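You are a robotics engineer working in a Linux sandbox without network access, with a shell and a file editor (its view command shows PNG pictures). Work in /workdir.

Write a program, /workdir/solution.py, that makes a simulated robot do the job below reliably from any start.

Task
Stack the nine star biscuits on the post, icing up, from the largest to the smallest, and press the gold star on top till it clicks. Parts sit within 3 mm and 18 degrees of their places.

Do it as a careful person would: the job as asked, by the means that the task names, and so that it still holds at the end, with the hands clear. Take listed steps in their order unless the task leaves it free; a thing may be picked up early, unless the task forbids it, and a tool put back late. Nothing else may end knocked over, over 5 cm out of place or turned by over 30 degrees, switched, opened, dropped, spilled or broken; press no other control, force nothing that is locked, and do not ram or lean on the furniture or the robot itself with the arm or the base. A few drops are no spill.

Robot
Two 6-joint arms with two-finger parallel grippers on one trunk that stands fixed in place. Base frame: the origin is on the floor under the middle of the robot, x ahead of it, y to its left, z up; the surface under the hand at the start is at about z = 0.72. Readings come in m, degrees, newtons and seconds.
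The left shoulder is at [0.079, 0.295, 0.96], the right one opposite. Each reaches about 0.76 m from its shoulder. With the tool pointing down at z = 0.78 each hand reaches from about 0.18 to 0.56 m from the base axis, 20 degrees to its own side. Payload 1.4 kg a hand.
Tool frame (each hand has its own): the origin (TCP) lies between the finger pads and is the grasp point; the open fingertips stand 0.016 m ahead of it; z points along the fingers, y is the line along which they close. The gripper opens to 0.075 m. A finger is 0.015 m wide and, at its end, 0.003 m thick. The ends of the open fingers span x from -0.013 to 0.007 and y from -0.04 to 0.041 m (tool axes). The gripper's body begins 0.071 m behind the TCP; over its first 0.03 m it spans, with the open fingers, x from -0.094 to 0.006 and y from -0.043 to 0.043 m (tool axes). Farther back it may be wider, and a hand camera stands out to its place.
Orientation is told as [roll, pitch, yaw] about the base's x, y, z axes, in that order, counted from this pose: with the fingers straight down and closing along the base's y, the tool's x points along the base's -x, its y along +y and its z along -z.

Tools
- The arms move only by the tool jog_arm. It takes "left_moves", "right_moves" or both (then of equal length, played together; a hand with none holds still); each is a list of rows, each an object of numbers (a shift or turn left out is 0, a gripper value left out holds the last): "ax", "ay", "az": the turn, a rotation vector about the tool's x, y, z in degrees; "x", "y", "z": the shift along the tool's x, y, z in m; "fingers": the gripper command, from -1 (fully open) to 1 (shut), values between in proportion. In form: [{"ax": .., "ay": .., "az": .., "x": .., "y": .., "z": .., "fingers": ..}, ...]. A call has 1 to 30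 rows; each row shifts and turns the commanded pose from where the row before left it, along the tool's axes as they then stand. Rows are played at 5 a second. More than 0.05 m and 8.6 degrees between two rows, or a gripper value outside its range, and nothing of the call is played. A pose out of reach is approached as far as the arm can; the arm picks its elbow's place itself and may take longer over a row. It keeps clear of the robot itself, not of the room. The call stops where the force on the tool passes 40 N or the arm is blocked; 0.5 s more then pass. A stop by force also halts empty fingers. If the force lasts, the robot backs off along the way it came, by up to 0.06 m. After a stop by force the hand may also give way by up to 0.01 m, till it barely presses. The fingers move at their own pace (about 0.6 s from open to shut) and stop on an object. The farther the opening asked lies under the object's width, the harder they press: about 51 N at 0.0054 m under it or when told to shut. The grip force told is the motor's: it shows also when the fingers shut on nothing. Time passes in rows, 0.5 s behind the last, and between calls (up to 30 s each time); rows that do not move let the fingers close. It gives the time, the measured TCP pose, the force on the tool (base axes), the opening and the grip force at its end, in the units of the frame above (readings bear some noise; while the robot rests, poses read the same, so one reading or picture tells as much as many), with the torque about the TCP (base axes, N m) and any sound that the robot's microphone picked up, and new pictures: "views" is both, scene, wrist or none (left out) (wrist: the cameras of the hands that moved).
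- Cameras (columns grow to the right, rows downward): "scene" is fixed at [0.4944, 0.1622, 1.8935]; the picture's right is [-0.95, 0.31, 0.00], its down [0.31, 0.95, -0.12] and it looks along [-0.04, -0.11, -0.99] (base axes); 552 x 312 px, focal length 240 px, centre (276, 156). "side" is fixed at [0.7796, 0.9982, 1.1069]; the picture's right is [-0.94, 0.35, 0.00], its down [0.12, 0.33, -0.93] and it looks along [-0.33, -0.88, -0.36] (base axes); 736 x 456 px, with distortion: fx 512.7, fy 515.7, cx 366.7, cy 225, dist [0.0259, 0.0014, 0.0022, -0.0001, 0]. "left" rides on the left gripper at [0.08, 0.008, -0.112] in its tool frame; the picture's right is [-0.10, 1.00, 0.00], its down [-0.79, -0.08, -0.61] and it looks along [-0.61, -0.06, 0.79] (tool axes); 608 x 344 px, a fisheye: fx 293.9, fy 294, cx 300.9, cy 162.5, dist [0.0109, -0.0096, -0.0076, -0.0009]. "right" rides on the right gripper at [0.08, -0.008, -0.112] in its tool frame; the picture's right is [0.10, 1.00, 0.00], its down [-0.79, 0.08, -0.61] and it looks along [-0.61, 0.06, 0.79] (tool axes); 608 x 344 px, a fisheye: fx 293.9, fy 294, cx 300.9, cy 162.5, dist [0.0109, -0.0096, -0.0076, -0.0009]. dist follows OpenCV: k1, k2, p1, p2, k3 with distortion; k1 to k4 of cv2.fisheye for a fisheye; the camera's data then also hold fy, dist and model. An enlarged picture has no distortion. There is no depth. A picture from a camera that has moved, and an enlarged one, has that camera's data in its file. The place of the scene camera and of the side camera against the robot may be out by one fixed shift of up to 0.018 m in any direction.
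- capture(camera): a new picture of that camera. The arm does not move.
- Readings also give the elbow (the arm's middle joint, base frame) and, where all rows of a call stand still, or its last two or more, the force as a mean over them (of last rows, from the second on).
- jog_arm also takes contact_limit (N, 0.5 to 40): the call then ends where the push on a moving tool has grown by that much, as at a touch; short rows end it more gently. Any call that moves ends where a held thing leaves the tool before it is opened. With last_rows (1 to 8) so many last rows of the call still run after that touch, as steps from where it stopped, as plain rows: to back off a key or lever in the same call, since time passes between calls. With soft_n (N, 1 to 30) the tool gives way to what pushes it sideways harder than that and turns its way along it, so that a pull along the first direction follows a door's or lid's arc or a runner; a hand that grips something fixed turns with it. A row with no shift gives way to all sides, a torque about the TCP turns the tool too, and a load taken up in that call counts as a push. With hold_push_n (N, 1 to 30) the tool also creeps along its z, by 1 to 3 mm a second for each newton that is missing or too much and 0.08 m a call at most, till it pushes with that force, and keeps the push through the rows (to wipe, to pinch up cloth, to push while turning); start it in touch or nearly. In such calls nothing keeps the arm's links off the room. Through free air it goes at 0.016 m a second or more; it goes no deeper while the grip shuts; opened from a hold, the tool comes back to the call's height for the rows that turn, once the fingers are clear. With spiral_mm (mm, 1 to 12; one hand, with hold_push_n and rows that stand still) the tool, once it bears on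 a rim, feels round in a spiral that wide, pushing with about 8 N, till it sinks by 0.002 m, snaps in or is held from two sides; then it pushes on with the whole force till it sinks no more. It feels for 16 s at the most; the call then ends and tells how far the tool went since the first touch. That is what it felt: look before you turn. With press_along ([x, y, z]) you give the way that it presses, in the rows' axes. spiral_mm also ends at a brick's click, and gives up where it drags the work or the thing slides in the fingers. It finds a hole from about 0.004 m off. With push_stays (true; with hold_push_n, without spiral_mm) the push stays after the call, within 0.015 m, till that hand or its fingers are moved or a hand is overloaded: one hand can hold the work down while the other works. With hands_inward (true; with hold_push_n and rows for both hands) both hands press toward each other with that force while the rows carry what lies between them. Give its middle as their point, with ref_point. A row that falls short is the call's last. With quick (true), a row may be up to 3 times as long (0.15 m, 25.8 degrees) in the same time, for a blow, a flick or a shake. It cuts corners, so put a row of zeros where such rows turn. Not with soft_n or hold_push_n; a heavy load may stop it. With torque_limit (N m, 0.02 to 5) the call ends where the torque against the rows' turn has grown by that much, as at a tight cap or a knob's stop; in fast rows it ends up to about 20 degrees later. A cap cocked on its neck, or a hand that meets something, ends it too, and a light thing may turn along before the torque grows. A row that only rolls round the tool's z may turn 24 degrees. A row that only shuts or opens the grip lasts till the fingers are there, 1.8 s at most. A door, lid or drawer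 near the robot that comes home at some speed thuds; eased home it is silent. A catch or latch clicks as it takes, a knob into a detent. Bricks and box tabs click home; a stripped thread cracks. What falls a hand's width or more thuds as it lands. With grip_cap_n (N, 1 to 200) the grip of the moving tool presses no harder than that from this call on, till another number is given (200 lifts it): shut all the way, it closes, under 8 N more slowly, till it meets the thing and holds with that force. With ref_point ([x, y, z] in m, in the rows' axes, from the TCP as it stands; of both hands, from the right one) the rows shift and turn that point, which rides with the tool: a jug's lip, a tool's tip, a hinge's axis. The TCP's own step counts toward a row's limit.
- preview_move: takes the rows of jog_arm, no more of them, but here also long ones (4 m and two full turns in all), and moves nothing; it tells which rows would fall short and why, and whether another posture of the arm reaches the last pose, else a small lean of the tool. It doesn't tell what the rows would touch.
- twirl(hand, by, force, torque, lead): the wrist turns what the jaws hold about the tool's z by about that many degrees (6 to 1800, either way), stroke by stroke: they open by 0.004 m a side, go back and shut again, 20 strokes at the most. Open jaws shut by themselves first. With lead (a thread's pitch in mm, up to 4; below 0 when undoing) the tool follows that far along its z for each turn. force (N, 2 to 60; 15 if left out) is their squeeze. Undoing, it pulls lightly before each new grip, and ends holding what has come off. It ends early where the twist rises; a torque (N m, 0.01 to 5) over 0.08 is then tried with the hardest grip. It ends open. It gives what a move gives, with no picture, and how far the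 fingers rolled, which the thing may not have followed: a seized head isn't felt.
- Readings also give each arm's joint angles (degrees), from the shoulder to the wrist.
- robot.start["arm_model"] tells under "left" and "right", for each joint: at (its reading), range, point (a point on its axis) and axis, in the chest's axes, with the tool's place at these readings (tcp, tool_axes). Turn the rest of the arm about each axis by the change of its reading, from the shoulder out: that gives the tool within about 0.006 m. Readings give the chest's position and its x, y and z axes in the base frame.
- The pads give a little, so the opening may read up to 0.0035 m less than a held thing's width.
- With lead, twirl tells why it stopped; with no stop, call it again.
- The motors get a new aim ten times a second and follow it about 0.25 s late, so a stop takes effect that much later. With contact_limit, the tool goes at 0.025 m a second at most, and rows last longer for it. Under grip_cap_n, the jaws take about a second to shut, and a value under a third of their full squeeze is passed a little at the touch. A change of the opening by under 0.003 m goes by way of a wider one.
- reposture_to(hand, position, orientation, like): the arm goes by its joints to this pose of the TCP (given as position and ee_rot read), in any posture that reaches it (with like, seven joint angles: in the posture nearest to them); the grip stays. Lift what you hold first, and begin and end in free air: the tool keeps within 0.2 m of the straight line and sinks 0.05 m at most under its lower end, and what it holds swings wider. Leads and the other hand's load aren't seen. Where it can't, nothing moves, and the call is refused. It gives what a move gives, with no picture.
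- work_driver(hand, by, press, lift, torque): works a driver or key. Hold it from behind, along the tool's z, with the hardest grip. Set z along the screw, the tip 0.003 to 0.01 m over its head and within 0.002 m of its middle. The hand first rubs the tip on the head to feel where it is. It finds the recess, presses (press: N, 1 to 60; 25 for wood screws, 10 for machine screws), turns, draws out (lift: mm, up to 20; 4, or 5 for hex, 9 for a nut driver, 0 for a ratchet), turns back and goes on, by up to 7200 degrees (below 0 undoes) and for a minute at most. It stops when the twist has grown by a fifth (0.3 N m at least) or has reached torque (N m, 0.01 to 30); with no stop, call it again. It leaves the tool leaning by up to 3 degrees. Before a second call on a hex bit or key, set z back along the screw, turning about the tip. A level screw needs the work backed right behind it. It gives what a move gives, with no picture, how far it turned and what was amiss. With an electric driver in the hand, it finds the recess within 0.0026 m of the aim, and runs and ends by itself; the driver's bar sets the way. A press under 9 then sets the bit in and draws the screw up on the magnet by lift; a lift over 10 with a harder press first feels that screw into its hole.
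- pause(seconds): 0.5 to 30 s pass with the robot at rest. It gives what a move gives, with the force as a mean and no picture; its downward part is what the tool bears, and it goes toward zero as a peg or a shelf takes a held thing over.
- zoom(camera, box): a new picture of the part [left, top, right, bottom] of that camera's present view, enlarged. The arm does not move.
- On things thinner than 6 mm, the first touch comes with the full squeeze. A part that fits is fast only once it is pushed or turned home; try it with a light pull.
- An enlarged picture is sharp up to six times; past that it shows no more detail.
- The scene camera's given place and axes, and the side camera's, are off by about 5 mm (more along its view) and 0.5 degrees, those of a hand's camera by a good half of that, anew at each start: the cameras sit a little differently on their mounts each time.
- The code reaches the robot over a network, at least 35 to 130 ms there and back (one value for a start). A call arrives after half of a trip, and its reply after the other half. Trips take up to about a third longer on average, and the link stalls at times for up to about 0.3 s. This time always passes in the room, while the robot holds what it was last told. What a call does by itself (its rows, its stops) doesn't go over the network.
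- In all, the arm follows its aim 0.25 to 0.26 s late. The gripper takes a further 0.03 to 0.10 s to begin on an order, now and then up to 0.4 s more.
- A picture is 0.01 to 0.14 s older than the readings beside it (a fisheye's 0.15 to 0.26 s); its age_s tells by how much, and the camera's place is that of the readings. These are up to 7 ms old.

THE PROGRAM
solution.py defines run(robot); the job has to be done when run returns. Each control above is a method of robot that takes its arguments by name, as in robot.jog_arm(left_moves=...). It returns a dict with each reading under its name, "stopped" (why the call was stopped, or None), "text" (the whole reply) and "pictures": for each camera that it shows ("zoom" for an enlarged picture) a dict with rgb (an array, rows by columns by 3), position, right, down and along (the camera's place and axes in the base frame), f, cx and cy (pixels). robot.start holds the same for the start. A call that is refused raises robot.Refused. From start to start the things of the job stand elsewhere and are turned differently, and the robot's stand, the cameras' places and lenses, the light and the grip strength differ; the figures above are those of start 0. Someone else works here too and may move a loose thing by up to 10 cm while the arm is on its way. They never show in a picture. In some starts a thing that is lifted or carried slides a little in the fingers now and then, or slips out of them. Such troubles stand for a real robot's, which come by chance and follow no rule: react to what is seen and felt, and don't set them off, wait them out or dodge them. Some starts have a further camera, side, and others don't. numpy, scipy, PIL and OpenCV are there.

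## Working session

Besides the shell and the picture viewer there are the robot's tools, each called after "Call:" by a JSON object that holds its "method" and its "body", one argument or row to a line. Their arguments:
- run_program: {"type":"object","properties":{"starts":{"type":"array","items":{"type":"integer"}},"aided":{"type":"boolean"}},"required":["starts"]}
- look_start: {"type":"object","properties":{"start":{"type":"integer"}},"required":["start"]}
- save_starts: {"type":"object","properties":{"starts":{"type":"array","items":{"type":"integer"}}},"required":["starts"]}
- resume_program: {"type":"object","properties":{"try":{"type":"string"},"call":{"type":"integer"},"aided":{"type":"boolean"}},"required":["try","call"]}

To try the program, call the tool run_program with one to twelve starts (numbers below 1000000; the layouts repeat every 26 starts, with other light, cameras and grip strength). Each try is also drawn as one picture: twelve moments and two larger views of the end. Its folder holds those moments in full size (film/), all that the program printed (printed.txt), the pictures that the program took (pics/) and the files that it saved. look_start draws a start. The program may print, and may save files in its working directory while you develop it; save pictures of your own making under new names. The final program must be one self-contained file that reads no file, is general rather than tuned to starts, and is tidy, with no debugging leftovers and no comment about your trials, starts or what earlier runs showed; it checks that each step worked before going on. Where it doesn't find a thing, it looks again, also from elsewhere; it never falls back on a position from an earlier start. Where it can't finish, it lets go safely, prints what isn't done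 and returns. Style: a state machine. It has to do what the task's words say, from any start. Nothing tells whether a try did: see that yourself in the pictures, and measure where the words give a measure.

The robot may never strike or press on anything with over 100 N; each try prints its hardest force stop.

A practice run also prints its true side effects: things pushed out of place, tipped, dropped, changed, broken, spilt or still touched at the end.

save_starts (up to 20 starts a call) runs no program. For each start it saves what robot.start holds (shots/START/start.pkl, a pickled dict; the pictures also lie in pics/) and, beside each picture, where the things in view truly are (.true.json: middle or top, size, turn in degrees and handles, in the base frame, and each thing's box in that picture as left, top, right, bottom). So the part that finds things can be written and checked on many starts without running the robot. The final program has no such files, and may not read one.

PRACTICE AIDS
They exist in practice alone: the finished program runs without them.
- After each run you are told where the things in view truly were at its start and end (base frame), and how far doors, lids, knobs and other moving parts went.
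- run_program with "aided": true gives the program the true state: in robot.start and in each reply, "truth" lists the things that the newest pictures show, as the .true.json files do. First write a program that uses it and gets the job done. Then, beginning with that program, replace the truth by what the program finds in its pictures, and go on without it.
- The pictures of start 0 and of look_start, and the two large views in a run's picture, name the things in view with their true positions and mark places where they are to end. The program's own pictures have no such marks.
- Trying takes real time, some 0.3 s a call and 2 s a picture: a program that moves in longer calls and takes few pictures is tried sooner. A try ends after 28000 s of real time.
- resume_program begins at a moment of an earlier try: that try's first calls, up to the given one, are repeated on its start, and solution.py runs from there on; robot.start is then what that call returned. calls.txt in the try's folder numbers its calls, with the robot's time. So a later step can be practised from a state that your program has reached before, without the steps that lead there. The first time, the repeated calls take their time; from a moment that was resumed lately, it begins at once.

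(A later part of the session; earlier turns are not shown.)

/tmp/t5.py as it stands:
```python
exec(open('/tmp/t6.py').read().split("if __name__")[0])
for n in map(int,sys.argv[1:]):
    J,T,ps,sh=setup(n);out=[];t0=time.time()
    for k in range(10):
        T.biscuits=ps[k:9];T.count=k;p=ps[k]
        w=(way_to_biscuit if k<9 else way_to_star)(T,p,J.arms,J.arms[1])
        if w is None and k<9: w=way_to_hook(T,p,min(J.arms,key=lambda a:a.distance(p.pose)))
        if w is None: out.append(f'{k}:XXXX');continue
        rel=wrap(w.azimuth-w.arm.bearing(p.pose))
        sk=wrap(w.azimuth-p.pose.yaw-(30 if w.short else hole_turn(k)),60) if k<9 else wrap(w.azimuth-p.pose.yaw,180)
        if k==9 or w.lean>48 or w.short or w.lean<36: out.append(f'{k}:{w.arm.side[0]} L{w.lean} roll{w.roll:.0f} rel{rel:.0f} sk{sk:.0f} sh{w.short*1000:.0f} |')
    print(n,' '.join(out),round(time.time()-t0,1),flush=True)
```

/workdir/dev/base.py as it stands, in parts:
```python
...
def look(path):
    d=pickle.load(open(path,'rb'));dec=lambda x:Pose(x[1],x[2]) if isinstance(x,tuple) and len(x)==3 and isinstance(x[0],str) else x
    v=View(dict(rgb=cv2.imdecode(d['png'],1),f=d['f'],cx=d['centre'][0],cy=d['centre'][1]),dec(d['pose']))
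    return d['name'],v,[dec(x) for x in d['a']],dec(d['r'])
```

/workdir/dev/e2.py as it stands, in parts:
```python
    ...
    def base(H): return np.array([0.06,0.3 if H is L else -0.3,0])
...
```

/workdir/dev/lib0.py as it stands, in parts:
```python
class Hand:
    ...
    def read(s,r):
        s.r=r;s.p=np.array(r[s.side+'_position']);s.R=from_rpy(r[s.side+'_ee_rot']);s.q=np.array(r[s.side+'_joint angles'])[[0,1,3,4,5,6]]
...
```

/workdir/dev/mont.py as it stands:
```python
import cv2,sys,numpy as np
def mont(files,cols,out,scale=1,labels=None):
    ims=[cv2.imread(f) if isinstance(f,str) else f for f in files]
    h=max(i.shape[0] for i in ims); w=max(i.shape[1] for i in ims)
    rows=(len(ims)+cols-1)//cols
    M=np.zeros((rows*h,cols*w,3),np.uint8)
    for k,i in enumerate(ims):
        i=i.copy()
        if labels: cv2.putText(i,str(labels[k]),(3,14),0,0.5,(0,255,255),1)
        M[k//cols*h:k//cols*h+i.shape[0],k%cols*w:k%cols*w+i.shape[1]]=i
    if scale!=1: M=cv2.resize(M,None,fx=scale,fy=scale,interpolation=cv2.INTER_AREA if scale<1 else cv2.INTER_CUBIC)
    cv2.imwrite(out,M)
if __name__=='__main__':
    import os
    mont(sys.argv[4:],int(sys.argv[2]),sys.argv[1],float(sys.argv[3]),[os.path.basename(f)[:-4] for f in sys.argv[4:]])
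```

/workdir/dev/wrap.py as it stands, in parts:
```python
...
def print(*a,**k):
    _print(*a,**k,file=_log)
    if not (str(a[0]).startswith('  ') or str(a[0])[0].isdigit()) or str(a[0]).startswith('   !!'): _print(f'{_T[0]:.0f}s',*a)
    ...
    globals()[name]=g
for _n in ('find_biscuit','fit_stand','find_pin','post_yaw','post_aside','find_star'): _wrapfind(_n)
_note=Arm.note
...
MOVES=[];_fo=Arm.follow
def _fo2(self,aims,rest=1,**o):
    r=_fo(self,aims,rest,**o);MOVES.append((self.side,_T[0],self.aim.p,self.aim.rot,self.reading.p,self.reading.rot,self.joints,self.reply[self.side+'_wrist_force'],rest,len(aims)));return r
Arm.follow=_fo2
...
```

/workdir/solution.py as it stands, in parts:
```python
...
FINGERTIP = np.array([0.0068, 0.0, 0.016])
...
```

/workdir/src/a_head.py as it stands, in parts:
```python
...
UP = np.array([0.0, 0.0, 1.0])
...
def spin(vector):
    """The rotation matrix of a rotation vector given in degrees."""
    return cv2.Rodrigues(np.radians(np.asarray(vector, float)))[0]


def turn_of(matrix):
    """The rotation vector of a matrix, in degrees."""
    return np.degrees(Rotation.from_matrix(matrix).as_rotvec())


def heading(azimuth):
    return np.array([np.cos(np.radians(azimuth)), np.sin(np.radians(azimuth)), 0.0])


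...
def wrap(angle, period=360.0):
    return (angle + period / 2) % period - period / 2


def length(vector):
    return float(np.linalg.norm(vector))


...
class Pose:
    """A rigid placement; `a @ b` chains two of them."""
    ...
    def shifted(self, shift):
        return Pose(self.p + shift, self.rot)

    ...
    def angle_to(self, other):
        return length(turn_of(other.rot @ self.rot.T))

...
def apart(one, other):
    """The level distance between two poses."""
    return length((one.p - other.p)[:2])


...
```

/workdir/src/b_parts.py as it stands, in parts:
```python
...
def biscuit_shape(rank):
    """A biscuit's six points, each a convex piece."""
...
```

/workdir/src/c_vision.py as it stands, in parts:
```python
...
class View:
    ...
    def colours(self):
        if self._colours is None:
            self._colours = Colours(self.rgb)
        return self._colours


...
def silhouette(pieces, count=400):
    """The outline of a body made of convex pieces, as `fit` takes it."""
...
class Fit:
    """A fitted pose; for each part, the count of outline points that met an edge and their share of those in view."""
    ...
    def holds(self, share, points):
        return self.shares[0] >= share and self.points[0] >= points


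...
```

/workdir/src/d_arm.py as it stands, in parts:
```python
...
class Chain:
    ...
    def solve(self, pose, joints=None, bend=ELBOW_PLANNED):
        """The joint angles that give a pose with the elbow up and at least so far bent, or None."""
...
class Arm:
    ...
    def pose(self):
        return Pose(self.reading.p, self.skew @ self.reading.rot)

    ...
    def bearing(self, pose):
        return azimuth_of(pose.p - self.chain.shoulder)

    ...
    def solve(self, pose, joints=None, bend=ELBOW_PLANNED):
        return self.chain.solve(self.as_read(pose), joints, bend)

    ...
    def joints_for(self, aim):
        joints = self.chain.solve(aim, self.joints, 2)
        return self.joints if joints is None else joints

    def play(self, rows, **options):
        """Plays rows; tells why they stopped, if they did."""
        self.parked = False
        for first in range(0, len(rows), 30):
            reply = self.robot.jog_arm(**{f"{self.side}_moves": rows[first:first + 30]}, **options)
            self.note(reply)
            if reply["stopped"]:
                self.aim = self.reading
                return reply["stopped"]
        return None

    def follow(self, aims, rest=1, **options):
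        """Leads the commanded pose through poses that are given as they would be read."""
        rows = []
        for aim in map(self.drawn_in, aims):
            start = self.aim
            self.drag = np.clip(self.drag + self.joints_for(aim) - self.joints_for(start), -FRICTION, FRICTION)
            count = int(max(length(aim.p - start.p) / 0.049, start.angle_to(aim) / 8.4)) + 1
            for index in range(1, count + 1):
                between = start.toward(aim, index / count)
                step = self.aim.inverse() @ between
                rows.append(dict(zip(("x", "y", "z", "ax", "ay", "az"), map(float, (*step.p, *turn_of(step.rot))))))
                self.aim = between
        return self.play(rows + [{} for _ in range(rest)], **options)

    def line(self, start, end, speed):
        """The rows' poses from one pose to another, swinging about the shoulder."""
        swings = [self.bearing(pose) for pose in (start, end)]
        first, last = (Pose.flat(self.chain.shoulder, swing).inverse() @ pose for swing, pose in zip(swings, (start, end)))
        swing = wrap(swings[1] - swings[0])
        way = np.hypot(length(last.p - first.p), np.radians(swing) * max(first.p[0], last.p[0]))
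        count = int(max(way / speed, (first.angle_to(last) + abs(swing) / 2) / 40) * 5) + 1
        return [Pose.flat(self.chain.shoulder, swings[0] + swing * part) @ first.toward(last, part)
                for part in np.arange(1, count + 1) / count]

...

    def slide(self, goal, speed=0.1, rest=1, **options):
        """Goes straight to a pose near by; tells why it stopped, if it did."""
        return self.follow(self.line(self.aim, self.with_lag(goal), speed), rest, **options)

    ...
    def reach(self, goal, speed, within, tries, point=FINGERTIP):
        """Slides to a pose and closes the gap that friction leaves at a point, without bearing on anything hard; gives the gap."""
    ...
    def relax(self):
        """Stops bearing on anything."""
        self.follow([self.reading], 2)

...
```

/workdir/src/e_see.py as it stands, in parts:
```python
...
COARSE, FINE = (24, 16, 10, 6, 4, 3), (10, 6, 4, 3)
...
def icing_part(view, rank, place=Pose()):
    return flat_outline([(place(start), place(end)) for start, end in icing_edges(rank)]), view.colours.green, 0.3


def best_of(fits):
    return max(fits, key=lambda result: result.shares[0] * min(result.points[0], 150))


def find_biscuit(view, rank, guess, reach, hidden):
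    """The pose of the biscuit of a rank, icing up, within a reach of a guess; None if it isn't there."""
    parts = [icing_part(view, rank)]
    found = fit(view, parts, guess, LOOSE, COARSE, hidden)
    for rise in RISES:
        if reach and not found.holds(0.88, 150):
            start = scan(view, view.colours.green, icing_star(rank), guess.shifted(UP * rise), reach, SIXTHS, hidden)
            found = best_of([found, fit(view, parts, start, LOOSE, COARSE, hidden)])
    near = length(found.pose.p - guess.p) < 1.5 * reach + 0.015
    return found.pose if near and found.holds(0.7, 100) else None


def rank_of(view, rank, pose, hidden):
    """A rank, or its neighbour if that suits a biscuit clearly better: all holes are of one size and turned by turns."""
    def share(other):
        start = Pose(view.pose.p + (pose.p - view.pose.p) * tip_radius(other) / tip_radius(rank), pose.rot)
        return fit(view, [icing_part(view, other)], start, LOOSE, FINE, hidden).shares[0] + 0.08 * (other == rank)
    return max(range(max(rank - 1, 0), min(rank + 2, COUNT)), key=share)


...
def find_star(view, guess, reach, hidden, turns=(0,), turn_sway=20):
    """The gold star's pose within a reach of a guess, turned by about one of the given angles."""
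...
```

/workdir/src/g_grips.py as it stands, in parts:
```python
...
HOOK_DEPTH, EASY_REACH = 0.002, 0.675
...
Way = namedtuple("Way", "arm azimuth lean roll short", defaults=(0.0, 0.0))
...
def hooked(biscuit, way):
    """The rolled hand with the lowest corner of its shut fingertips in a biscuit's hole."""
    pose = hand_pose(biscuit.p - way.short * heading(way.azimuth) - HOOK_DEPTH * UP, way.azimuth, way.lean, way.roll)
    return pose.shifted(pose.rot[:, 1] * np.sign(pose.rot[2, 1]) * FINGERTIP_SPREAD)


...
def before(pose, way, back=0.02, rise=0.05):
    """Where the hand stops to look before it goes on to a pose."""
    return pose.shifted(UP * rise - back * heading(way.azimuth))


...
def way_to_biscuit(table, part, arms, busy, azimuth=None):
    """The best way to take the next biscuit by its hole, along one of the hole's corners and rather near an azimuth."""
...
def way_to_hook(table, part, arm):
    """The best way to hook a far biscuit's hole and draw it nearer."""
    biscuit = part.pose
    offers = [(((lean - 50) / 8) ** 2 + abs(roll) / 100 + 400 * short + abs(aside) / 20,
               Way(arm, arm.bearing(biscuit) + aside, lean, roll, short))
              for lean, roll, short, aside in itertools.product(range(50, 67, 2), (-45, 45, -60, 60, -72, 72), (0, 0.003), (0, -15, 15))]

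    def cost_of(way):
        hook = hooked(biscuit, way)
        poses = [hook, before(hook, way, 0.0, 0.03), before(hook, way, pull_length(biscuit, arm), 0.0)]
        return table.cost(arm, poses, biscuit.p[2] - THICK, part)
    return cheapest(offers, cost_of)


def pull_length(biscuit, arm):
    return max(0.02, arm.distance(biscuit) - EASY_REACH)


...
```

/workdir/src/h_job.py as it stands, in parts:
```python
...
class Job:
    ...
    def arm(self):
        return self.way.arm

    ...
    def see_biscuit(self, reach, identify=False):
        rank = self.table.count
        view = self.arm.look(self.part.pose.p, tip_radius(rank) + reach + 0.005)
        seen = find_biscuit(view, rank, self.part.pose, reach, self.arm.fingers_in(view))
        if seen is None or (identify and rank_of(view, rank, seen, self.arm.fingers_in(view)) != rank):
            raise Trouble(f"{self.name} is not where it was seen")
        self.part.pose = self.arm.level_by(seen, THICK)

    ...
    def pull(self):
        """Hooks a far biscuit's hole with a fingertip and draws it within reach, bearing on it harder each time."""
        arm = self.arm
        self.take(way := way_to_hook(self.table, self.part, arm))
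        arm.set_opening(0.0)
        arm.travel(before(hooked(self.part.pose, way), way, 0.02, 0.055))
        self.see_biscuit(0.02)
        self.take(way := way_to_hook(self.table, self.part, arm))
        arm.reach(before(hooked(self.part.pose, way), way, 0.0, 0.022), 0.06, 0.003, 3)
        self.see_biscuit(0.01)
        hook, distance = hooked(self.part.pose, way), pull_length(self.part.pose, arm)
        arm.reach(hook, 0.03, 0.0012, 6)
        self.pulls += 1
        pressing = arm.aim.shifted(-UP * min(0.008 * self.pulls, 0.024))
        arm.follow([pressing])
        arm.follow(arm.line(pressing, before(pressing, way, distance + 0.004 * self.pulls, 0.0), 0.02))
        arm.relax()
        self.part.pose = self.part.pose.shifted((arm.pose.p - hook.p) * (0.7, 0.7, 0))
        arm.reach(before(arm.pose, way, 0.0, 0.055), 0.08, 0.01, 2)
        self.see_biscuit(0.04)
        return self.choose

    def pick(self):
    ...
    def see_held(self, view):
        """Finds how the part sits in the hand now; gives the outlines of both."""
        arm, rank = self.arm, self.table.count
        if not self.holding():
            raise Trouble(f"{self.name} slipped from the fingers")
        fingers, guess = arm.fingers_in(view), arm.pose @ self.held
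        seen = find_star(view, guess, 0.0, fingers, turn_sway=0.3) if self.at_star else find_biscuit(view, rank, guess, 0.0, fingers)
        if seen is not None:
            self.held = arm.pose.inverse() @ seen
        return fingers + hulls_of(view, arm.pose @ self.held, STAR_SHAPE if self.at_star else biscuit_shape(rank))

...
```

View /tmp/m.png

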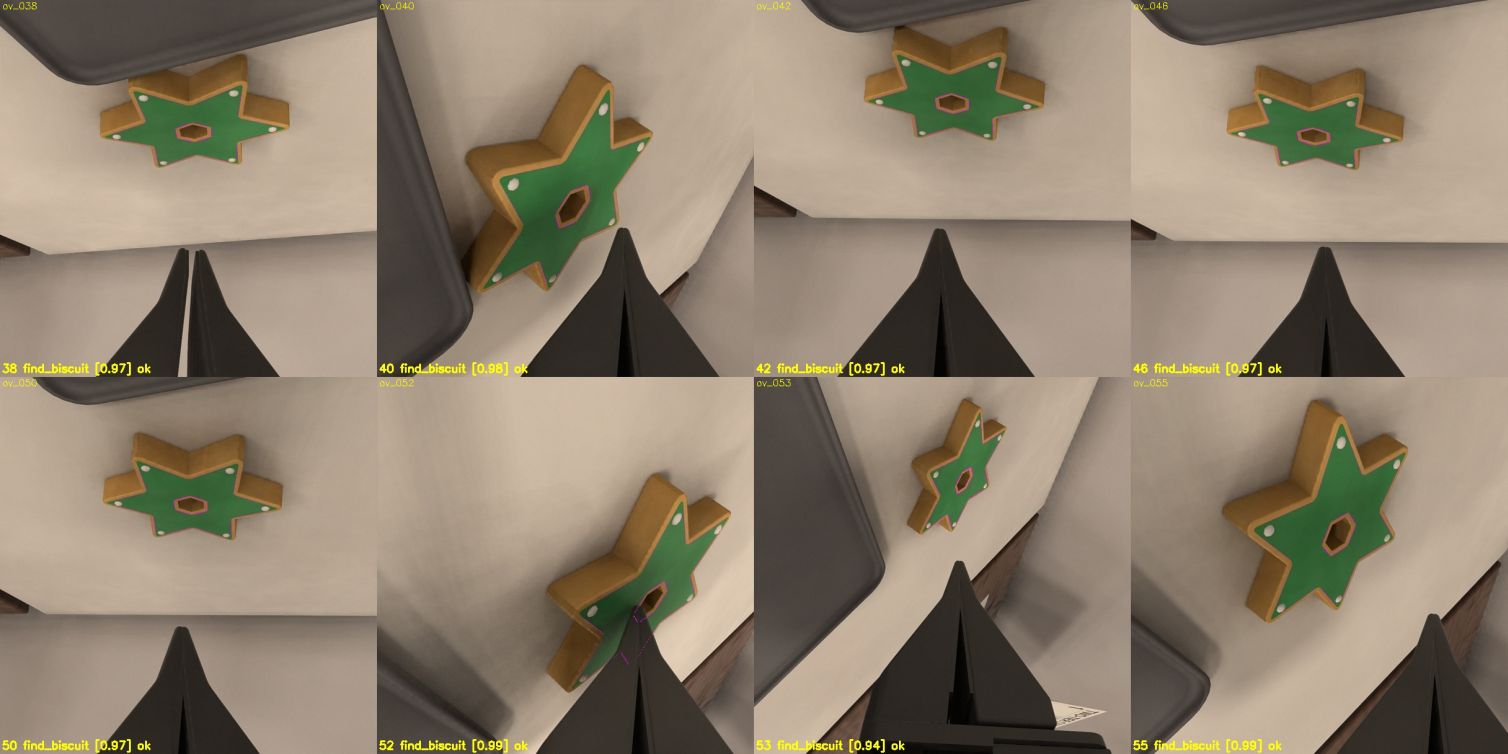

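```bash
cd /workdir && for r in 40 45; do grep -A16 -m1 "s pull" runs/025_start$r/log.txt | cut -c1-100; echo; done; python3 - <<'E'
exec(open('/workdir/dev/base.py').read())
M,S=pickle.load(open('runs/025_start28/moves.pkl','rb'))
for m in M:
    if 276<m[1]<286 or 309<m[1]<330:
        P=Pose(m[4],m[5]);print(m[1],P(FINGERTIP)*1000,(m[2]-m[4])*1000,m[6][1:4],'lean',round(np.degrees(np.arccos(-P.rot[2,2]))),'y_z',round(P.rot[2,1],2),m[8],m[9])
E
```

```text
27s pull k=0 left az=-23 lean=36 r0 s90 open=75.0 calls=24
   [3] biscuit [0.99] 356 [ 1.8  4.  -0.8] [ 0.8 -0.4  1. ]
   [4] biscuit [0.98] 351 [ 0.   1.2 -0.1] [ 0.1 -0.  -0. ]
   [5] biscuit [0.98] 352 [-2.4 -0.2  0.5] [0.  0.  0.2]
46s approach k=0 left az=-22 lean=48 r0 s0 open=0.0 calls=40
   [6] biscuit [0.98] 352 [ 1.2 -1.   1.3] [-0.2  0.2 -0.4]
50s pick k=0 left az=-23 lean=48 r0 s0 open=0.0 calls=42
   [7] biscuit [0.97] 348 [0.4 2.3 0.6] [-0.  -0.   0.1]
64s carry k=0 left az=-23 lean=48 r0 s0 open=6.3 calls=50
   [8] biscuit [0.71] 157 [-0.5 -0.1  0. ] [-0.   0.5  1.1]
   [9] stand [0.75, 0.97] 154 [-1.2 -2.   0.6] [-0.3 -0.3  0. ]
68s thread k=0 left az=-35 lean=48 r0 s0 open=6.5 calls=52
   [10] biscuit [0.67] 149 None
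   [11] pin [0.99] 145 [6.  5.7 1.6] [-0.1 -0.2  1.1]
   [12] biscuit [0.69] 154 None
   [13] aside [1.0] 238 [ 0.9  1.2 -0. ]
   !! thud None

277s pull k=6 left az=1 lean=46 r0 s90 open=2.0 calls=183
   [63] biscuit [1.0] 360 [ 1.1 -1.4  2.3] [-0.1 -0.4 -0.1]
   [64] biscuit [1.0] 360 [0.1 2.5 1.3] [ 0.  -0.1  0.2]
   [65] biscuit [1.0] 360 [-10.6   2.4  -1.3] [ 0.   0.1 -2.7]
301s approach k=6 left az=-2 lean=48 r0 s0 open=0.0 calls=200
   [66] biscuit [0.99] 358 [-0.7 -1.4 -1. ] [ 0.   0.2 -0.2]
307s pick k=6 left az=-2 lean=48 r0 s0 open=0.0 calls=202
   [67] biscuit [0.99] 356 [-1.3  0.9 -0.2] [0.  0.1 0.1]
317s carry k=6 left az=-2 lean=48 r0 s0 open=6.6 calls=212
   [68] biscuit [0.5] 89 None
   [69] stand [0.83, 0.8] 298 [ 1.5 -6.8 -5.9] [0.1 0.6 2.4]
322s thread k=6 left az=-39 lean=48 r0 s0 open=6.6 calls=214
   [70] biscuit [0.68] 129 None
   [71] pin [0.87] 202 [-0.9 -0.9  0.4] [-0.1  0.3  6.8]
   [72] biscuit [0.69] 135 None
   [73] aside [0.78] 175 [-0.2 -0.3  0. ]
333s check k=6 left az=-39 lean=48 r0 s0 open=2.0 calls=224

276.3 [ 762.1 -487.1  815.4] [ 1.9  2.4 -4.8] [ 70.   58.8 -12. ] lean 64 y_z 0.85 2 17
278.7 [ 777.5 -494.9  779. ] [-0.1 -1.3 -4.6] [82.2 38.7 -0.1] lean 60 y_z 0.82 1 4
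280.5 [ 781.6 -500.8  771.4] [ 1.1 -3.6  1.3] [85.6 34.2  0. ] lean 61 y_z 0.83 1 3
281.5 [ 782.6 -503.1  775.3] [ 2.  -3.7  2. ] [85.5 34.2 -0.6] lean 62 y_z 0.83 1 1
282.6 [ 782.5 -503.2  773.1] [ 2.4 -3.6  6.4] [85.7 34.3 -1. ] lean 62 y_z 0.83 1 1
283.6 [ 786.1 -504.   783.2] [-0.5 -2.5 -4.2] [85.5 33.5 -1.2] lean 63 y_z 0.85 1 1
284.6 [ 780.2 -503.1  766.3] [ 2.1 -2.4  6.9] [86.1 34.5 -1.1] lean 61 y_z 0.83 1 1
285.6 [ 783.5 -501.   776. ] [ 2.2 -4.1  4.5] [85.5 34.1 -0.8] lean 62 y_z 0.83 1 1
311.3 [ 777.6 -495.2  780.1] [-0.7 -2.5 -1.2] [82.  38.9 -0.3] lean 60 y_z 0.82 1 3
312.3 [ 774.5 -497.3  775.8] [ 0.1 -2.4  1.2] [82.4 37.7  1.8] lean 59 y_z 0.81 1 1
314.2 [ 776.2 -502.7  759.6] [-0.5 -1.5 -2.9] [86.3 34.1  1. ] lean 60 y_z 0.81 1 4
315.2 [ 775.8 -502.   756.5] [-0.1 -0.6 -2.2] [86.5 34.2  0.6] lean 60 y_z 0.81 1 1
316.3 [ 775.7 -501.7  756.8] [ 0.2 -0.8 -1.8] [86.5 34.   1. ] lean 59 y_z 0.81 1 1
317.3 [ 777.  -501.2  755.1] [ 0.3 -1.8 -0.7] [87.2 33.2  0.7] lean 60 y_z 0.81 1 1
318.3 [ 777.4 -502.2  755.1] [-1.4 -1.6 -0.2] [87.5 32.6  1.2] lean 60 y_z 0.81 1 1
319.4 [ 776.5 -503.4  754.4] [-2.1  0.  -4. ] [87.1 33.9 -0.2] lean 60 y_z 0.82 1 1
320.4 [ 775.3 -503.1  753.9] [-2.1  2.1 -4.5] [86.9 34.3  0. ] lean 60 y_z 0.81 1 1
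321.4 [ 780.4 -502.8  752.8] [ -9.7   2.5 -26.9] [88.3 33.6 -2.8] lean 62 y_z 0.83 1 1
327.0 [ 709.9 -460.   754. ] [-14.8   5.3 -27.6] [ 67.   82.  -31.3] lean 63 y_z 0.85 1 23
328.2 [ 710.  -460.7  756.5] [ 0.   0.6 -2.4] [ 66.7  82.3 -31.7] lean 64 y_z 0.86 2 1
```

```bash
cd /workdir && python3 dev/mont.py /tmp/m.png 3 0.8 runs/025_start28/ov_060.jpg runs/025_start40/ov_010.jpg runs/025_start45/ov_068.jpg runs/025_start45/ov_070.jpg runs/025_start45/ov_072.jpg runs/025_start45/ov_073.jpg; grep -h "None" runs/025_*/log.txt | grep -v "stand\|pin\|!!\|get there" | awk '{print $2,$3,$4}' | tr '\n' ';'
```

```text
biscuit [0.54] 128;biscuit [0.58] 138;biscuit [0.53] 127;biscuit [0.64] 152;biscuit [0.7] 153;biscuit [0.67] 151;biscuit [0.66] 148;biscuit [0.67] 149;biscuit [0.69] 154;biscuit [0.37] 83;biscuit [0.7] 149;biscuit [0.5] 89;biscuit [0.68] 129;biscuit [0.69] 135;biscuit [0.46] 65;
```

View /tmp/m.png

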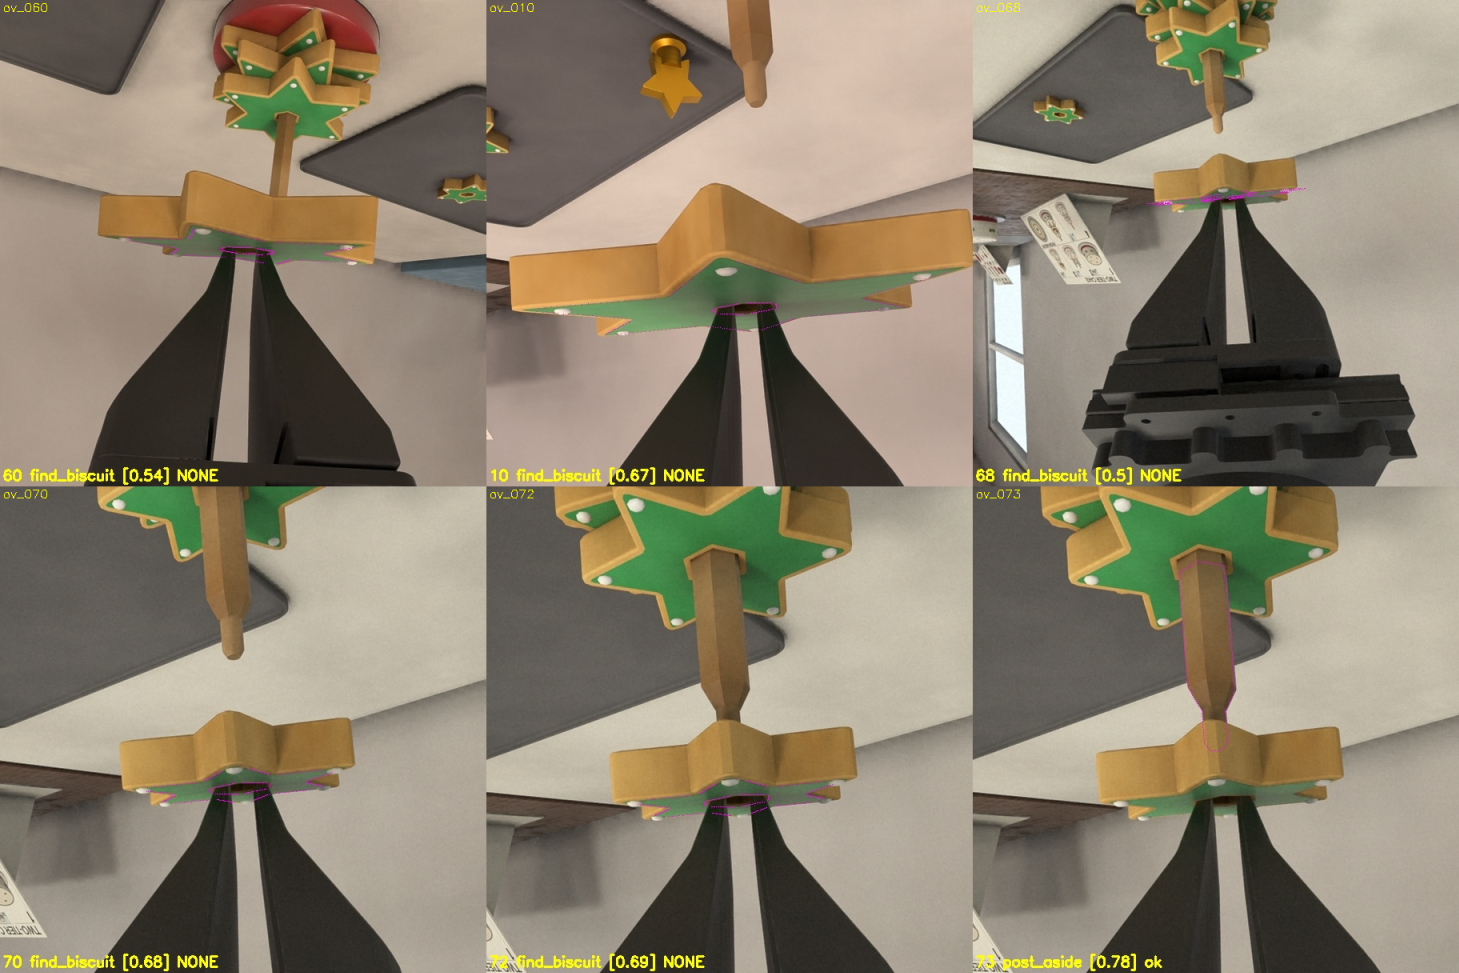

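```bash
cd /workdir && python3 - <<'E'
def sub(f,a,b,n=1):
    s=open(f).read();assert s.count(a)>=1,(f,a);open(f,'w').write(s.replace(a,b,n))
sub('src/e_see.py','''        if reach and not found.holds(0.88, 150):''','''        if not found.holds(0.88, 150):''')
sub('src/e_see.py','''def rank_of(''','''def find_held_biscuit(view, rank, guess, hidden):
    """The pose of a biscuit that hangs on the fingertips, where it may have swung; its icing shows nearly edge-on."""
    parts = [icing_part(view, rank), (silhouette(biscuit_shape(rank)), view.colours.tinted, 1.0)]
    found = Fit(guess)
    for swing in (0, -10, 10, -20, 20):
        if not found.holds(0.62, 110):
            start = Pose(guess.p, spin(swing * view.pose.rot[:, 0]) @ guess.rot)
            found = best_of([found, fit(view, parts, start, (0.002, 0.002, 0.002, 8, 8, 8), COARSE, hidden)])
    return found.pose if found.holds(0.45, 80) else None


def rank_of(''')
sub('src/h_job.py','''        seen = find_star(view, guess, 0.0, fingers, turn_sway=0.3) if self.at_star else find_biscuit(view, rank, guess, 0.0, fingers)
''','''        seen = find_star(view, guess, 0.0, fingers, turn_sway=0.3) if self.at_star else find_held_biscuit(view, rank, guess, fingers)
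''')
sub('dev/wrap.py',"for _n in ('find_biscuit',","for _n in ('find_biscuit','find_held_biscuit',")
E
cat > /tmp/d4.py <<'E'
exec(open('/workdir/dev/base.py').read())
fits=[];_f=fit
def fit(*a,**k):
    r=_f(*a,**k);fits.append(r);return r
D=[];n=0
for f in sorted(glob.glob('runs/025_start[24]*/look_*.pkl')):
    d=pickle.load(open(f,'rb'))
    if d['name']!='find_biscuit' or d['a'][2]>0: continue
    name,v,a,r=look(f);n+=1
    if r is not None and n%4 and length(r.p-a[1].p)<0.0012 and r.angle_to(a[1])<2.5: continue
    fits.clear();p=find_held_biscuit(v,a[0],a[1],a[3]);b=best_of(fits)
    S=lambda p:'None' if p is None else f'{(p.p-a[1].p)*1000} {turn_of(p.rot@a[1].rot.T)}'
    print(f[9:-4],a[0],'old',S(r),'new',S(p),np.round(b.shares,2).tolist(),len(fits),flush=True)
E
python3 /tmp/d4.py
```

```text
start28/look_014 1 old [-0.8  0.2 -0.1] [ 0.6  0.3 -1.2] new [-1.9  1.2  0.3] [ 0.7  0.3 -0.9] [0.82, 0.64] 1
start28/look_022 1 old [-0.1  0.  -0.1] [ 0.   0.1 -0.2] new [-0.3  0.2  0. ] [-0.   0.1 -0.3] [0.87, 0.59] 1
start28/look_033 2 old [-0.1  0.  -0. ] [-0.   0.1 -0.1] new [-1.9  1.1  0.5] [0.1 0.2 0.1] [0.76, 0.75] 1
start28/look_060 3 old None new [-0.9 -0.6 -1.2] [ -0.4   0.1 -10.7] [0.52, 0.8] 5
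start28/look_062 3 old None new [-1.  -0.7 -1.3] [ -0.3   0.3 -10.4] [0.47, 0.8] 5
start28/look_064 3 old None new [-0.6 -0.5 -1.4] [ -0.5   0.1 -11.1] [0.55, 0.72] 5
start28/look_066 3 old None new [-0.6 -0.5 -1.5] [ -0.4   0.1 -11.2] [0.59, 0.72] 5
start28/look_075 4 old [-0.1 -0.1  0. ] [-0.1  0.   0.1] new [-1.8 -1.2  0.6] [-0.2  0.  -0. ] [0.87, 0.81] 1
start28/look_080 5 old [ 0.5  0.9 -0.7] [0.1 1.1 2.3] new [-1.5 -0.5 -0. ] [0.  1.2 2. ] [0.89, 0.86] 1
start28/look_086 5 old [ 0.1  0.1 -0. ] [-0. -0.  0.] new [-1.  -0.6  0.3] [-0.  0.  0.] [0.92, 0.64] 1
start28/look_091 6 old [ 1.  -1.3 -0.6] [-0.2  0.6 -1.8] new [-2.8  1.2  0.6] [ 0.3  1.2 -1. ] [0.73, 0.83] 1
start28/look_093 6 old [-1.   0.8  0.2] [0.3 0.3 0.5] new [-3.6  2.5  1.1] [0.5 0.6 0.8] [0.73, 0.81] 1
start28/look_101 7 old [ 1.4  1.3 -0.8] [ 0.1 -0.1  0.9] new [-1.9 -0.5  0.2] [-0.2  0.2  0.5] [0.81, 0.81] 1
start28/look_103 7 old [-1.  -0.8  0.3] [-0.1  0.1 -0.1] new [-2.7 -1.8  0.8] [-0.1  0.3 -0. ] [0.86, 0.67] 1
start28/look_112 8 old [ 1.5  1.6 -0.8] [ 0.2 -0.2  0.8] new [-2.2 -1.   0.6] [ 0.  -0.   0.5] [0.88, 0.85] 1
start28/look_114 8 old [-1.  -0.8  0.3] [-0.2  0.1 -0. ] new [-2.8 -2.1  1. ] [-0.3  0.2 -0. ] [0.92, 0.81] 1
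start40/look_010 0 old None new [-1.3  0.9  0.2] [-0.1  0.2 -0.3] [0.68, 0.64] 1
start40/look_012 0 old None new [-1.8  1.5  0.3] [-0.2  0.4 -0.2] [0.66, 0.7] 1
start40/look_021 1 old [ 0.1 -0.  -0.1] [ 0.  -0.  -0.1] new [-1.2  0.6  0.3] [0.2 0.  0.1] [0.87, 0.68] 1
start40/look_035 3 old [-0.3  0.3 -0.1] [-0.4  0.  -0.3] new [-1.8 -0.9  0.5] [-0.5  0.1 -0.7] [0.87, 0.75] 1
start40/look_046 4 old [-0.4 -0.2  0.1] [-0.1  0.  -0. ] new [-2.7 -1.3  0.9] [-0.2  0.1 -0.1] [0.87, 0.91] 1
start40/look_057 5 old [-0.5 -0.3  0.1] [-0.1  0.  -0. ] new [-1.2 -0.7  0.3] [-0.1  0.1  0. ] [0.9, 0.6] 1
start40/look_068 6 old None new [-2.9  1.5  0.1] [ 0.6 -0.2 -8. ] [0.64, 0.87] 1
start40/look_070 6 old [-0.2 -0.7 -0.6] [ 0.6 -0.6 -8.7] new [-3.1  1.7  0.1] [ 1.  -0.5 -7.6] [0.67, 0.83] 1
start40/look_072 6 old None new [-3.2  1.9  0.5] [ 0.8 -0.1  1.7] [0.68, 0.75] 1
start40/look_086 8 old [ 1.8 -1.9 -0.9] [-1.   0.1  1.8] new [-2.4  1.4  0.3] [-0.3  1.6  2.1] [0.71, 0.86] 5
start40/look_088 8 old [-1.5  1.2  0.4] [ 0.2  0.5 -0.3] new [-3.4  2.8  1. ] [0.5 1.1 0.2] [0.72, 0.69] 1
start45/look_006 0 old [-0.2 -0.2  0. ] [-0.1 -0.   0.1] new [-0.4 -0.4  0.1] [-0.1 -0.   0.1] [0.94, 0.63] 1
start45/look_017 1 old [-0.2  0.2  0. ] [ 0.1 -0.1 -0.1] new [-1.4  0.9  0.4] [ 0.1  0.  -0.1] [0.84, 0.74] 1
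start45/look_028 2 old [-0.2  0.1 -0. ] [ 0.1 -0.1 -0.1] new [-2.   1.1  0.6] [ 0.2 -0.1  0.1] [0.94, 0.8] 1
start45/look_039 3 old [ 0.1  0.  -0.1] [0.1 0.1 0.2] new [-1.3 -0.6  0.2] [0.  0.2 0.1] [0.91, 0.67] 1
start45/look_050 4 old [ 0.   0.  -0.1] [-0.  -0.1  0.1] new [-2.5 -1.7  0.9] [-0.2  0.  -0. ] [0.87, 0.82] 1
start45/look_055 5 old [ 0.8  1.1 -0.8] [-0.5  0.6  1.1] new [-1.7 -0.8  0. ] [-0.7  0.6  0.7] [0.81, 0.85] 1
start45/look_057 5 old [-1.  -0.7  0.3] [-0.1 -0.  -0. ] new [-1.8 -1.3  0.5] [-0.1 -0.  -0. ] [0.9, 0.56] 1
start45/look_068 6 old None new [-2.5  1.9  0.2] [ 0.1  1.6 -0.3] [0.62, 0.87] 5
start45/look_070 6 old None new [-2.7  1.9  0.2] [ 0.   1.5 -0.3] [0.67, 0.81] 1
start45/look_072 6 old None new [-2.7  1.9  0.1] [ 0.   1.6 -0.4] [0.65, 0.76] 1
start45/look_077 7 old [ 1.3  1.2 -0.8] [-0.3  0.3  0.6] new [-2.  -0.8  0.3] [-0.3  0.5  0.9] [0.81, 0.75] 1
start45/look_079 7 old [-1.3 -0.7  0.4] [-0.1  0.   0.1] new [-2.2 -1.3  0.6] [0.  0.1 0.3] [0.91, 0.59] 1
start45/look_088 8 old [ 1.  -1.3 -0.6] [ 0.2  0.1 -0.6] new [-2.6  1.5  0.4] [ 1.1  2.  -0.4] [0.71, 0.91] 5
start45/look_090 8 old [ 0.1 -0.  -0.1] [ 0.2  0.6 -0.5] new [-2.8  2.   0.8] [0.5 1.2 0.1] [0.74, 0.75] 1
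```

```bash
cd /workdir && python3 - <<'E'
def sub(f,a,b,n=1):
    s=open(f).read();assert s.count(a)>=1,(f,a);open(f,'w').write(s.replace(a,b,n))
sub('src/e_see.py','''    parts = [icing_part(view, rank), (silhouette(biscuit_shape(rank)), view.colours.tinted, 1.0)]
    found = Fit(guess)''','''    parts, found = [icing_part(view, rank)], Fit(guess)''')
sub('src/e_see.py','(0.002, 0.002, 0.002, 8, 8, 8)','(0.0005, 0.0005, 0.0005, 8, 8, 8)')
sub('src/e_see.py','found.holds(0.45, 80)','found.holds(0.48, 100)')
sub('src/d_arm.py','''        count = int(max(way / speed, (first.angle_to(last) + abs(swing) / 2) / 40) * 5) + 1
''','''        elbow = np.radians(abs(self.joints_for(end)[2] - self.joints_for(start)[2]))
        count = int(max(way / speed, 0.26 * elbow / speed, (first.angle_to(last) + abs(swing) / 2) / 40) * 5) + 1
''')
sub('src/d_arm.py','''        return self.play(rows + [{} for _ in range(rest)], **options)''','''        stretched = self.joints_for(self.aim)[2] < self.chain.straight + 40
        return self.play(rows + [{} for _ in range(rest * (1 + stretched))])''')
sub('src/d_arm.py','def follow(self, aims, rest=1, **options):','def follow(self, aims, rest=1):')
sub('src/d_arm.py','"""Leads the commanded pose through poses that are given as they would be read."""','"""Leads the commanded pose through poses that are given as they would be read; a stretched arm rests longer."""')
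sub('src/d_arm.py','def slide(self, goal, speed=0.1, rest=1, **options):','def slide(self, goal, speed=0.1, rest=1):')
sub('src/d_arm.py','speed), rest, **options)','speed), rest)')
sub('src/d_arm.py','def play(self, rows, **options):','def play(self, rows):')
sub('src/d_arm.py','rows[first:first + 30]}, **options)','rows[first:first + 30]})')
sub('src/d_arm.py','''        joints = self.chain.solve(aim, self.joints, 2)
        return self.joints if joints is None else joints
''','''        """The joint angles for a command, or the present ones if there are none."""
        for start in (self.joints, None):
            if (joints := self.chain.solve(aim, start, 2)) is not None:
                return joints
        return self.joints
''')
sub('src/g_grips.py','''    """The best way to hook a far biscuit's hole and draw it nearer."""
    biscuit = part.pose
    offers = [(((lean - 50) / 8) ** 2 + abs(roll) / 100 + 400 * short + abs(aside) / 20,
               Way(arm, arm.bearing(biscuit) + aside, lean, roll, short))
              for lean, roll, short, aside in itertools.product(range(50, 67, 2), (-45, 45, -60, 60, -72, 72), (0, 0.003), (0, -15, 15))]
''','''    """The best way to hook a far biscuit's hole: the steeper the finger's underside, the better it holds."""
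    biscuit = part.pose
    choices = itertools.product(range(50, 67, 2), (-30, 30, -45, 45, -60, 60, -72, 72), (0.003, 0.005), (0, -15, 15))
    offers = [((lean + 17 * np.sin(np.radians(abs(roll)))) / 2 + 200 * short + abs(aside) / 30,
               Way(arm, arm.bearing(biscuit) + aside, lean, roll, short)) for lean, roll, short, aside in choices]
''')
sub('src/g_grips.py','''        poses = [hook, before(hook, way, 0.0, 0.03), before(hook, way, pull_length(biscuit, arm), 0.0)]
''','''        poses = [hook, before(hook, way, 0.0, 0.025), before(hook, way, 0.03, 0.0)]
''')
sub('src/g_grips.py','''def pull_length(biscuit, arm):
    return max(0.02, arm.distance(biscuit) - EASY_REACH)
''','''def pull_for(table, part, way, slant):
    """The shift that draws a hooked biscuit nearer, slanting to the side that has more room."""
    def room(shift):
        others = [patch.pose for patch in table.biscuits + table.bare if patch is not part] + [table.stand]
        return min(0.12, *(apart(part.pose.shifted(shift), other) for other in others)) - 0.1 * way.arm.distance(part.pose.shifted(shift))
    distance = np.clip(way.arm.distance(part.pose) - EASY_REACH, 0.02, 0.035)
    return max((-distance * heading(way.azimuth + side * slant) for side in (1, -1)), key=room)
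''')
sub('src/h_job.py','''"""Hooks a far biscuit's hole with a fingertip and draws it within reach, bearing on it harder each time."""''','''"""Hooks a far biscuit's hole with a fingertip and draws it nearer; each further pull slants more and bears down harder."""''')
sub('src/h_job.py','''        hook, distance = hooked(self.part.pose, way), pull_length(self.part.pose, arm)
        arm.reach(hook, 0.03, 0.0012, 6)
        self.pulls += 1
        pressing = arm.aim.shifted(-UP * min(0.008 * self.pulls, 0.024))
        arm.follow([pressing])
        arm.follow(arm.line(pressing, before(pressing, way, distance + 0.004 * self.pulls, 0.0), 0.02))
        arm.relax()
        self.part.pose = self.part.pose.shifted((arm.pose.p - hook.p) * (0.7, 0.7, 0))
        arm.reach(before(arm.pose, way, 0.0, 0.055), 0.08, 0.01, 2)
        self.see_biscuit(0.04)
        return self.choose
''','''        hook, shift = hooked(self.part.pose, way), pull_for(self.table, self.part, way, min(25 * self.pulls, 45))
        arm.reach(hook, 0.03, 0.0012, 5)
        self.pulls += 1
        pressing = arm.aim.shifted(-UP * min(0.008 * self.pulls, 0.024))
        arm.follow([pressing] + arm.line(pressing, pressing.shifted(shift), 0.025))
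        arm.relax()
        self.part.pose = self.part.pose.shifted(shift / 2)
        arm.reach(before(arm.pose, way, 0.005, 0.055), 0.08, 0.01, 2)
        self.see_biscuit(0.03)
        if way_to_biscuit(self.table, self.part, self.arms, arm) or self.pulls > 6:
            return self.choose
        return self.pull
''')
sub('dev/wrap.py','def _fo2(self,aims,rest=1,**o):\n    r=_fo(self,aims,rest,**o)','def _fo2(self,aims,rest=1):\n    r=_fo(self,aims,rest)')
E
python3 /tmp/d4.py | grep "None\|look_0[89]" | cut -c1-170; python3 /tmp/t5.py 2 10 14 15 19; dev/build.sh dev/wrap.py
```

```text
start28/look_060 3 old None new [-0.1  0.  -1.4] [ -0.3   0.  -10.9] [0.61] 5
start28/look_062 3 old None new [-0.   0.  -1.4] [ -0.3  -0.  -11.1] [0.57] 5
start28/look_064 3 old None new [-0.1  0.1 -1.5] [ -0.4   0.1 -10.9] [0.6] 5
start28/look_066 3 old None new [-0.   0.1 -1.6] [ -0.3   0.1 -10.9] [0.62] 1
start28/look_080 5 old [ 0.5  0.9 -0.7] [0.1 1.1 2.3] new [-0.2  0.4 -0.4] [0.1 1.  2.2] [0.9] 1
start28/look_086 5 old [ 0.1  0.1 -0. ] [-0. -0.  0.] new [ 0.1  0.  -0. ] [ 0. -0.  0.] [0.92] 1
start28/look_091 6 old [ 1.  -1.3 -0.6] [-0.2  0.6 -1.8] new [-0.2 -0.5 -0.2] [-0.2  0.6 -1.7] [0.81] 1
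start28/look_093 6 old [-1.   0.8  0.2] [0.3 0.3 0.5] new [-0.2  0.3 -0. ] [0.2 0.2 0.3] [0.77] 1
start40/look_010 0 old None new [ 0.  -0.  -0.1] [-0.1  0.1 -0.1] [0.67] 1
start40/look_012 0 old None new [ 0.  -0.  -0.2] [-0.2  0.2 -0.2] [0.68] 1
start40/look_068 6 old None new [-0.2 -0.3 -0.5] [ 0.4 -0.4 -8.1] [0.66] 1
start40/look_072 6 old None new [ 0.   0.1 -0.1] [ 0.6 -0.3  0.9] [0.7] 1
start40/look_086 8 old [ 1.8 -1.9 -0.9] [-1.   0.1  1.8] new [-0.3 -0.4 -0.2] [-0.9 -0.   2.2] [0.8] 1
start40/look_088 8 old [-1.5  1.2  0.4] [ 0.2  0.5 -0.3] new [-0.1  0.1 -0. ] [ 0.   0.2 -0.6] [0.8] 1
start45/look_068 6 old None new [-0.2 -0.2 -0.4] [-0.2  1.3 -0.5] [0.67] 1
start45/look_070 6 old None new [-0.3 -0.3 -0.4] [-0.2  1.3 -0.8] [0.68] 1
start45/look_072 6 old None new [-0.3 -0.2 -0.5] [-0.2  1.5 -0.6] [0.67] 1
start45/look_088 8 old [ 1.  -1.3 -0.6] [ 0.2  0.1 -0.6] new [-0.3 -0.4 -0.2] [ 0.3 -0.  -0. ] [0.8] 5
start45/look_090 8 old [ 0.1 -0.  -0.1] [ 0.2  0.6 -0.5] new [ 0.   0.  -0.1] [ 0.2  0.6 -0.5] [0.82] 1
2 3:r L56 roll-72 rel15 sk-20 sh3 | 9:r L32 roll0 rel-10 sk4 sh0 | 1.9
10 0:l L52 roll0 rel-0 sk0 sh0 | 6:l L52 roll-30 rel0 sk-9 sh5 | 9:r L32 roll0 rel20 sk-6 sh0 | 1.6
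14 0:l L52 roll0 rel5 sk0 sh0 | 6:l L54 roll-30 rel15 sk-9 sh5 | 9:r L40 roll0 rel0 sk-4 sh0 | 1.7
15 8:l L56 roll-30 rel0 sk-30 sh5 | 9:r L48 roll0 rel30 sk-9 sh0 | 1.6
19 6:l L52 roll72 rel-15 sk16 sh3 | 9:l L32 roll0 rel0 sk-13 sh0 | 1.5
```

```bash
cd /workdir; ls; wc -l src/*.py dev/wrap.py solution.py; cat dev/build.sh
```

```text
dev
pics
runs
shots
solution.py
src
start0
   103 src/a_head.py
    79 src/b_parts.py
   255 src/c_vision.py
   296 src/d_arm.py
   169 src/e_see.py
   108 src/f_table.py
   137 src/g_grips.py
   422 src/h_job.py
    76 dev/wrap.py
  1645 solution.py
  3290 total
#!/bin/bash
# build.sh [extra files]: joins the sources (and any dev extras) into solution.py
cd /workdir; cat src/[a-z]_*.py "$@" > solution.py; python3 -c "import ast;ast.parse(open('/workdir/solution.py').read())"
```

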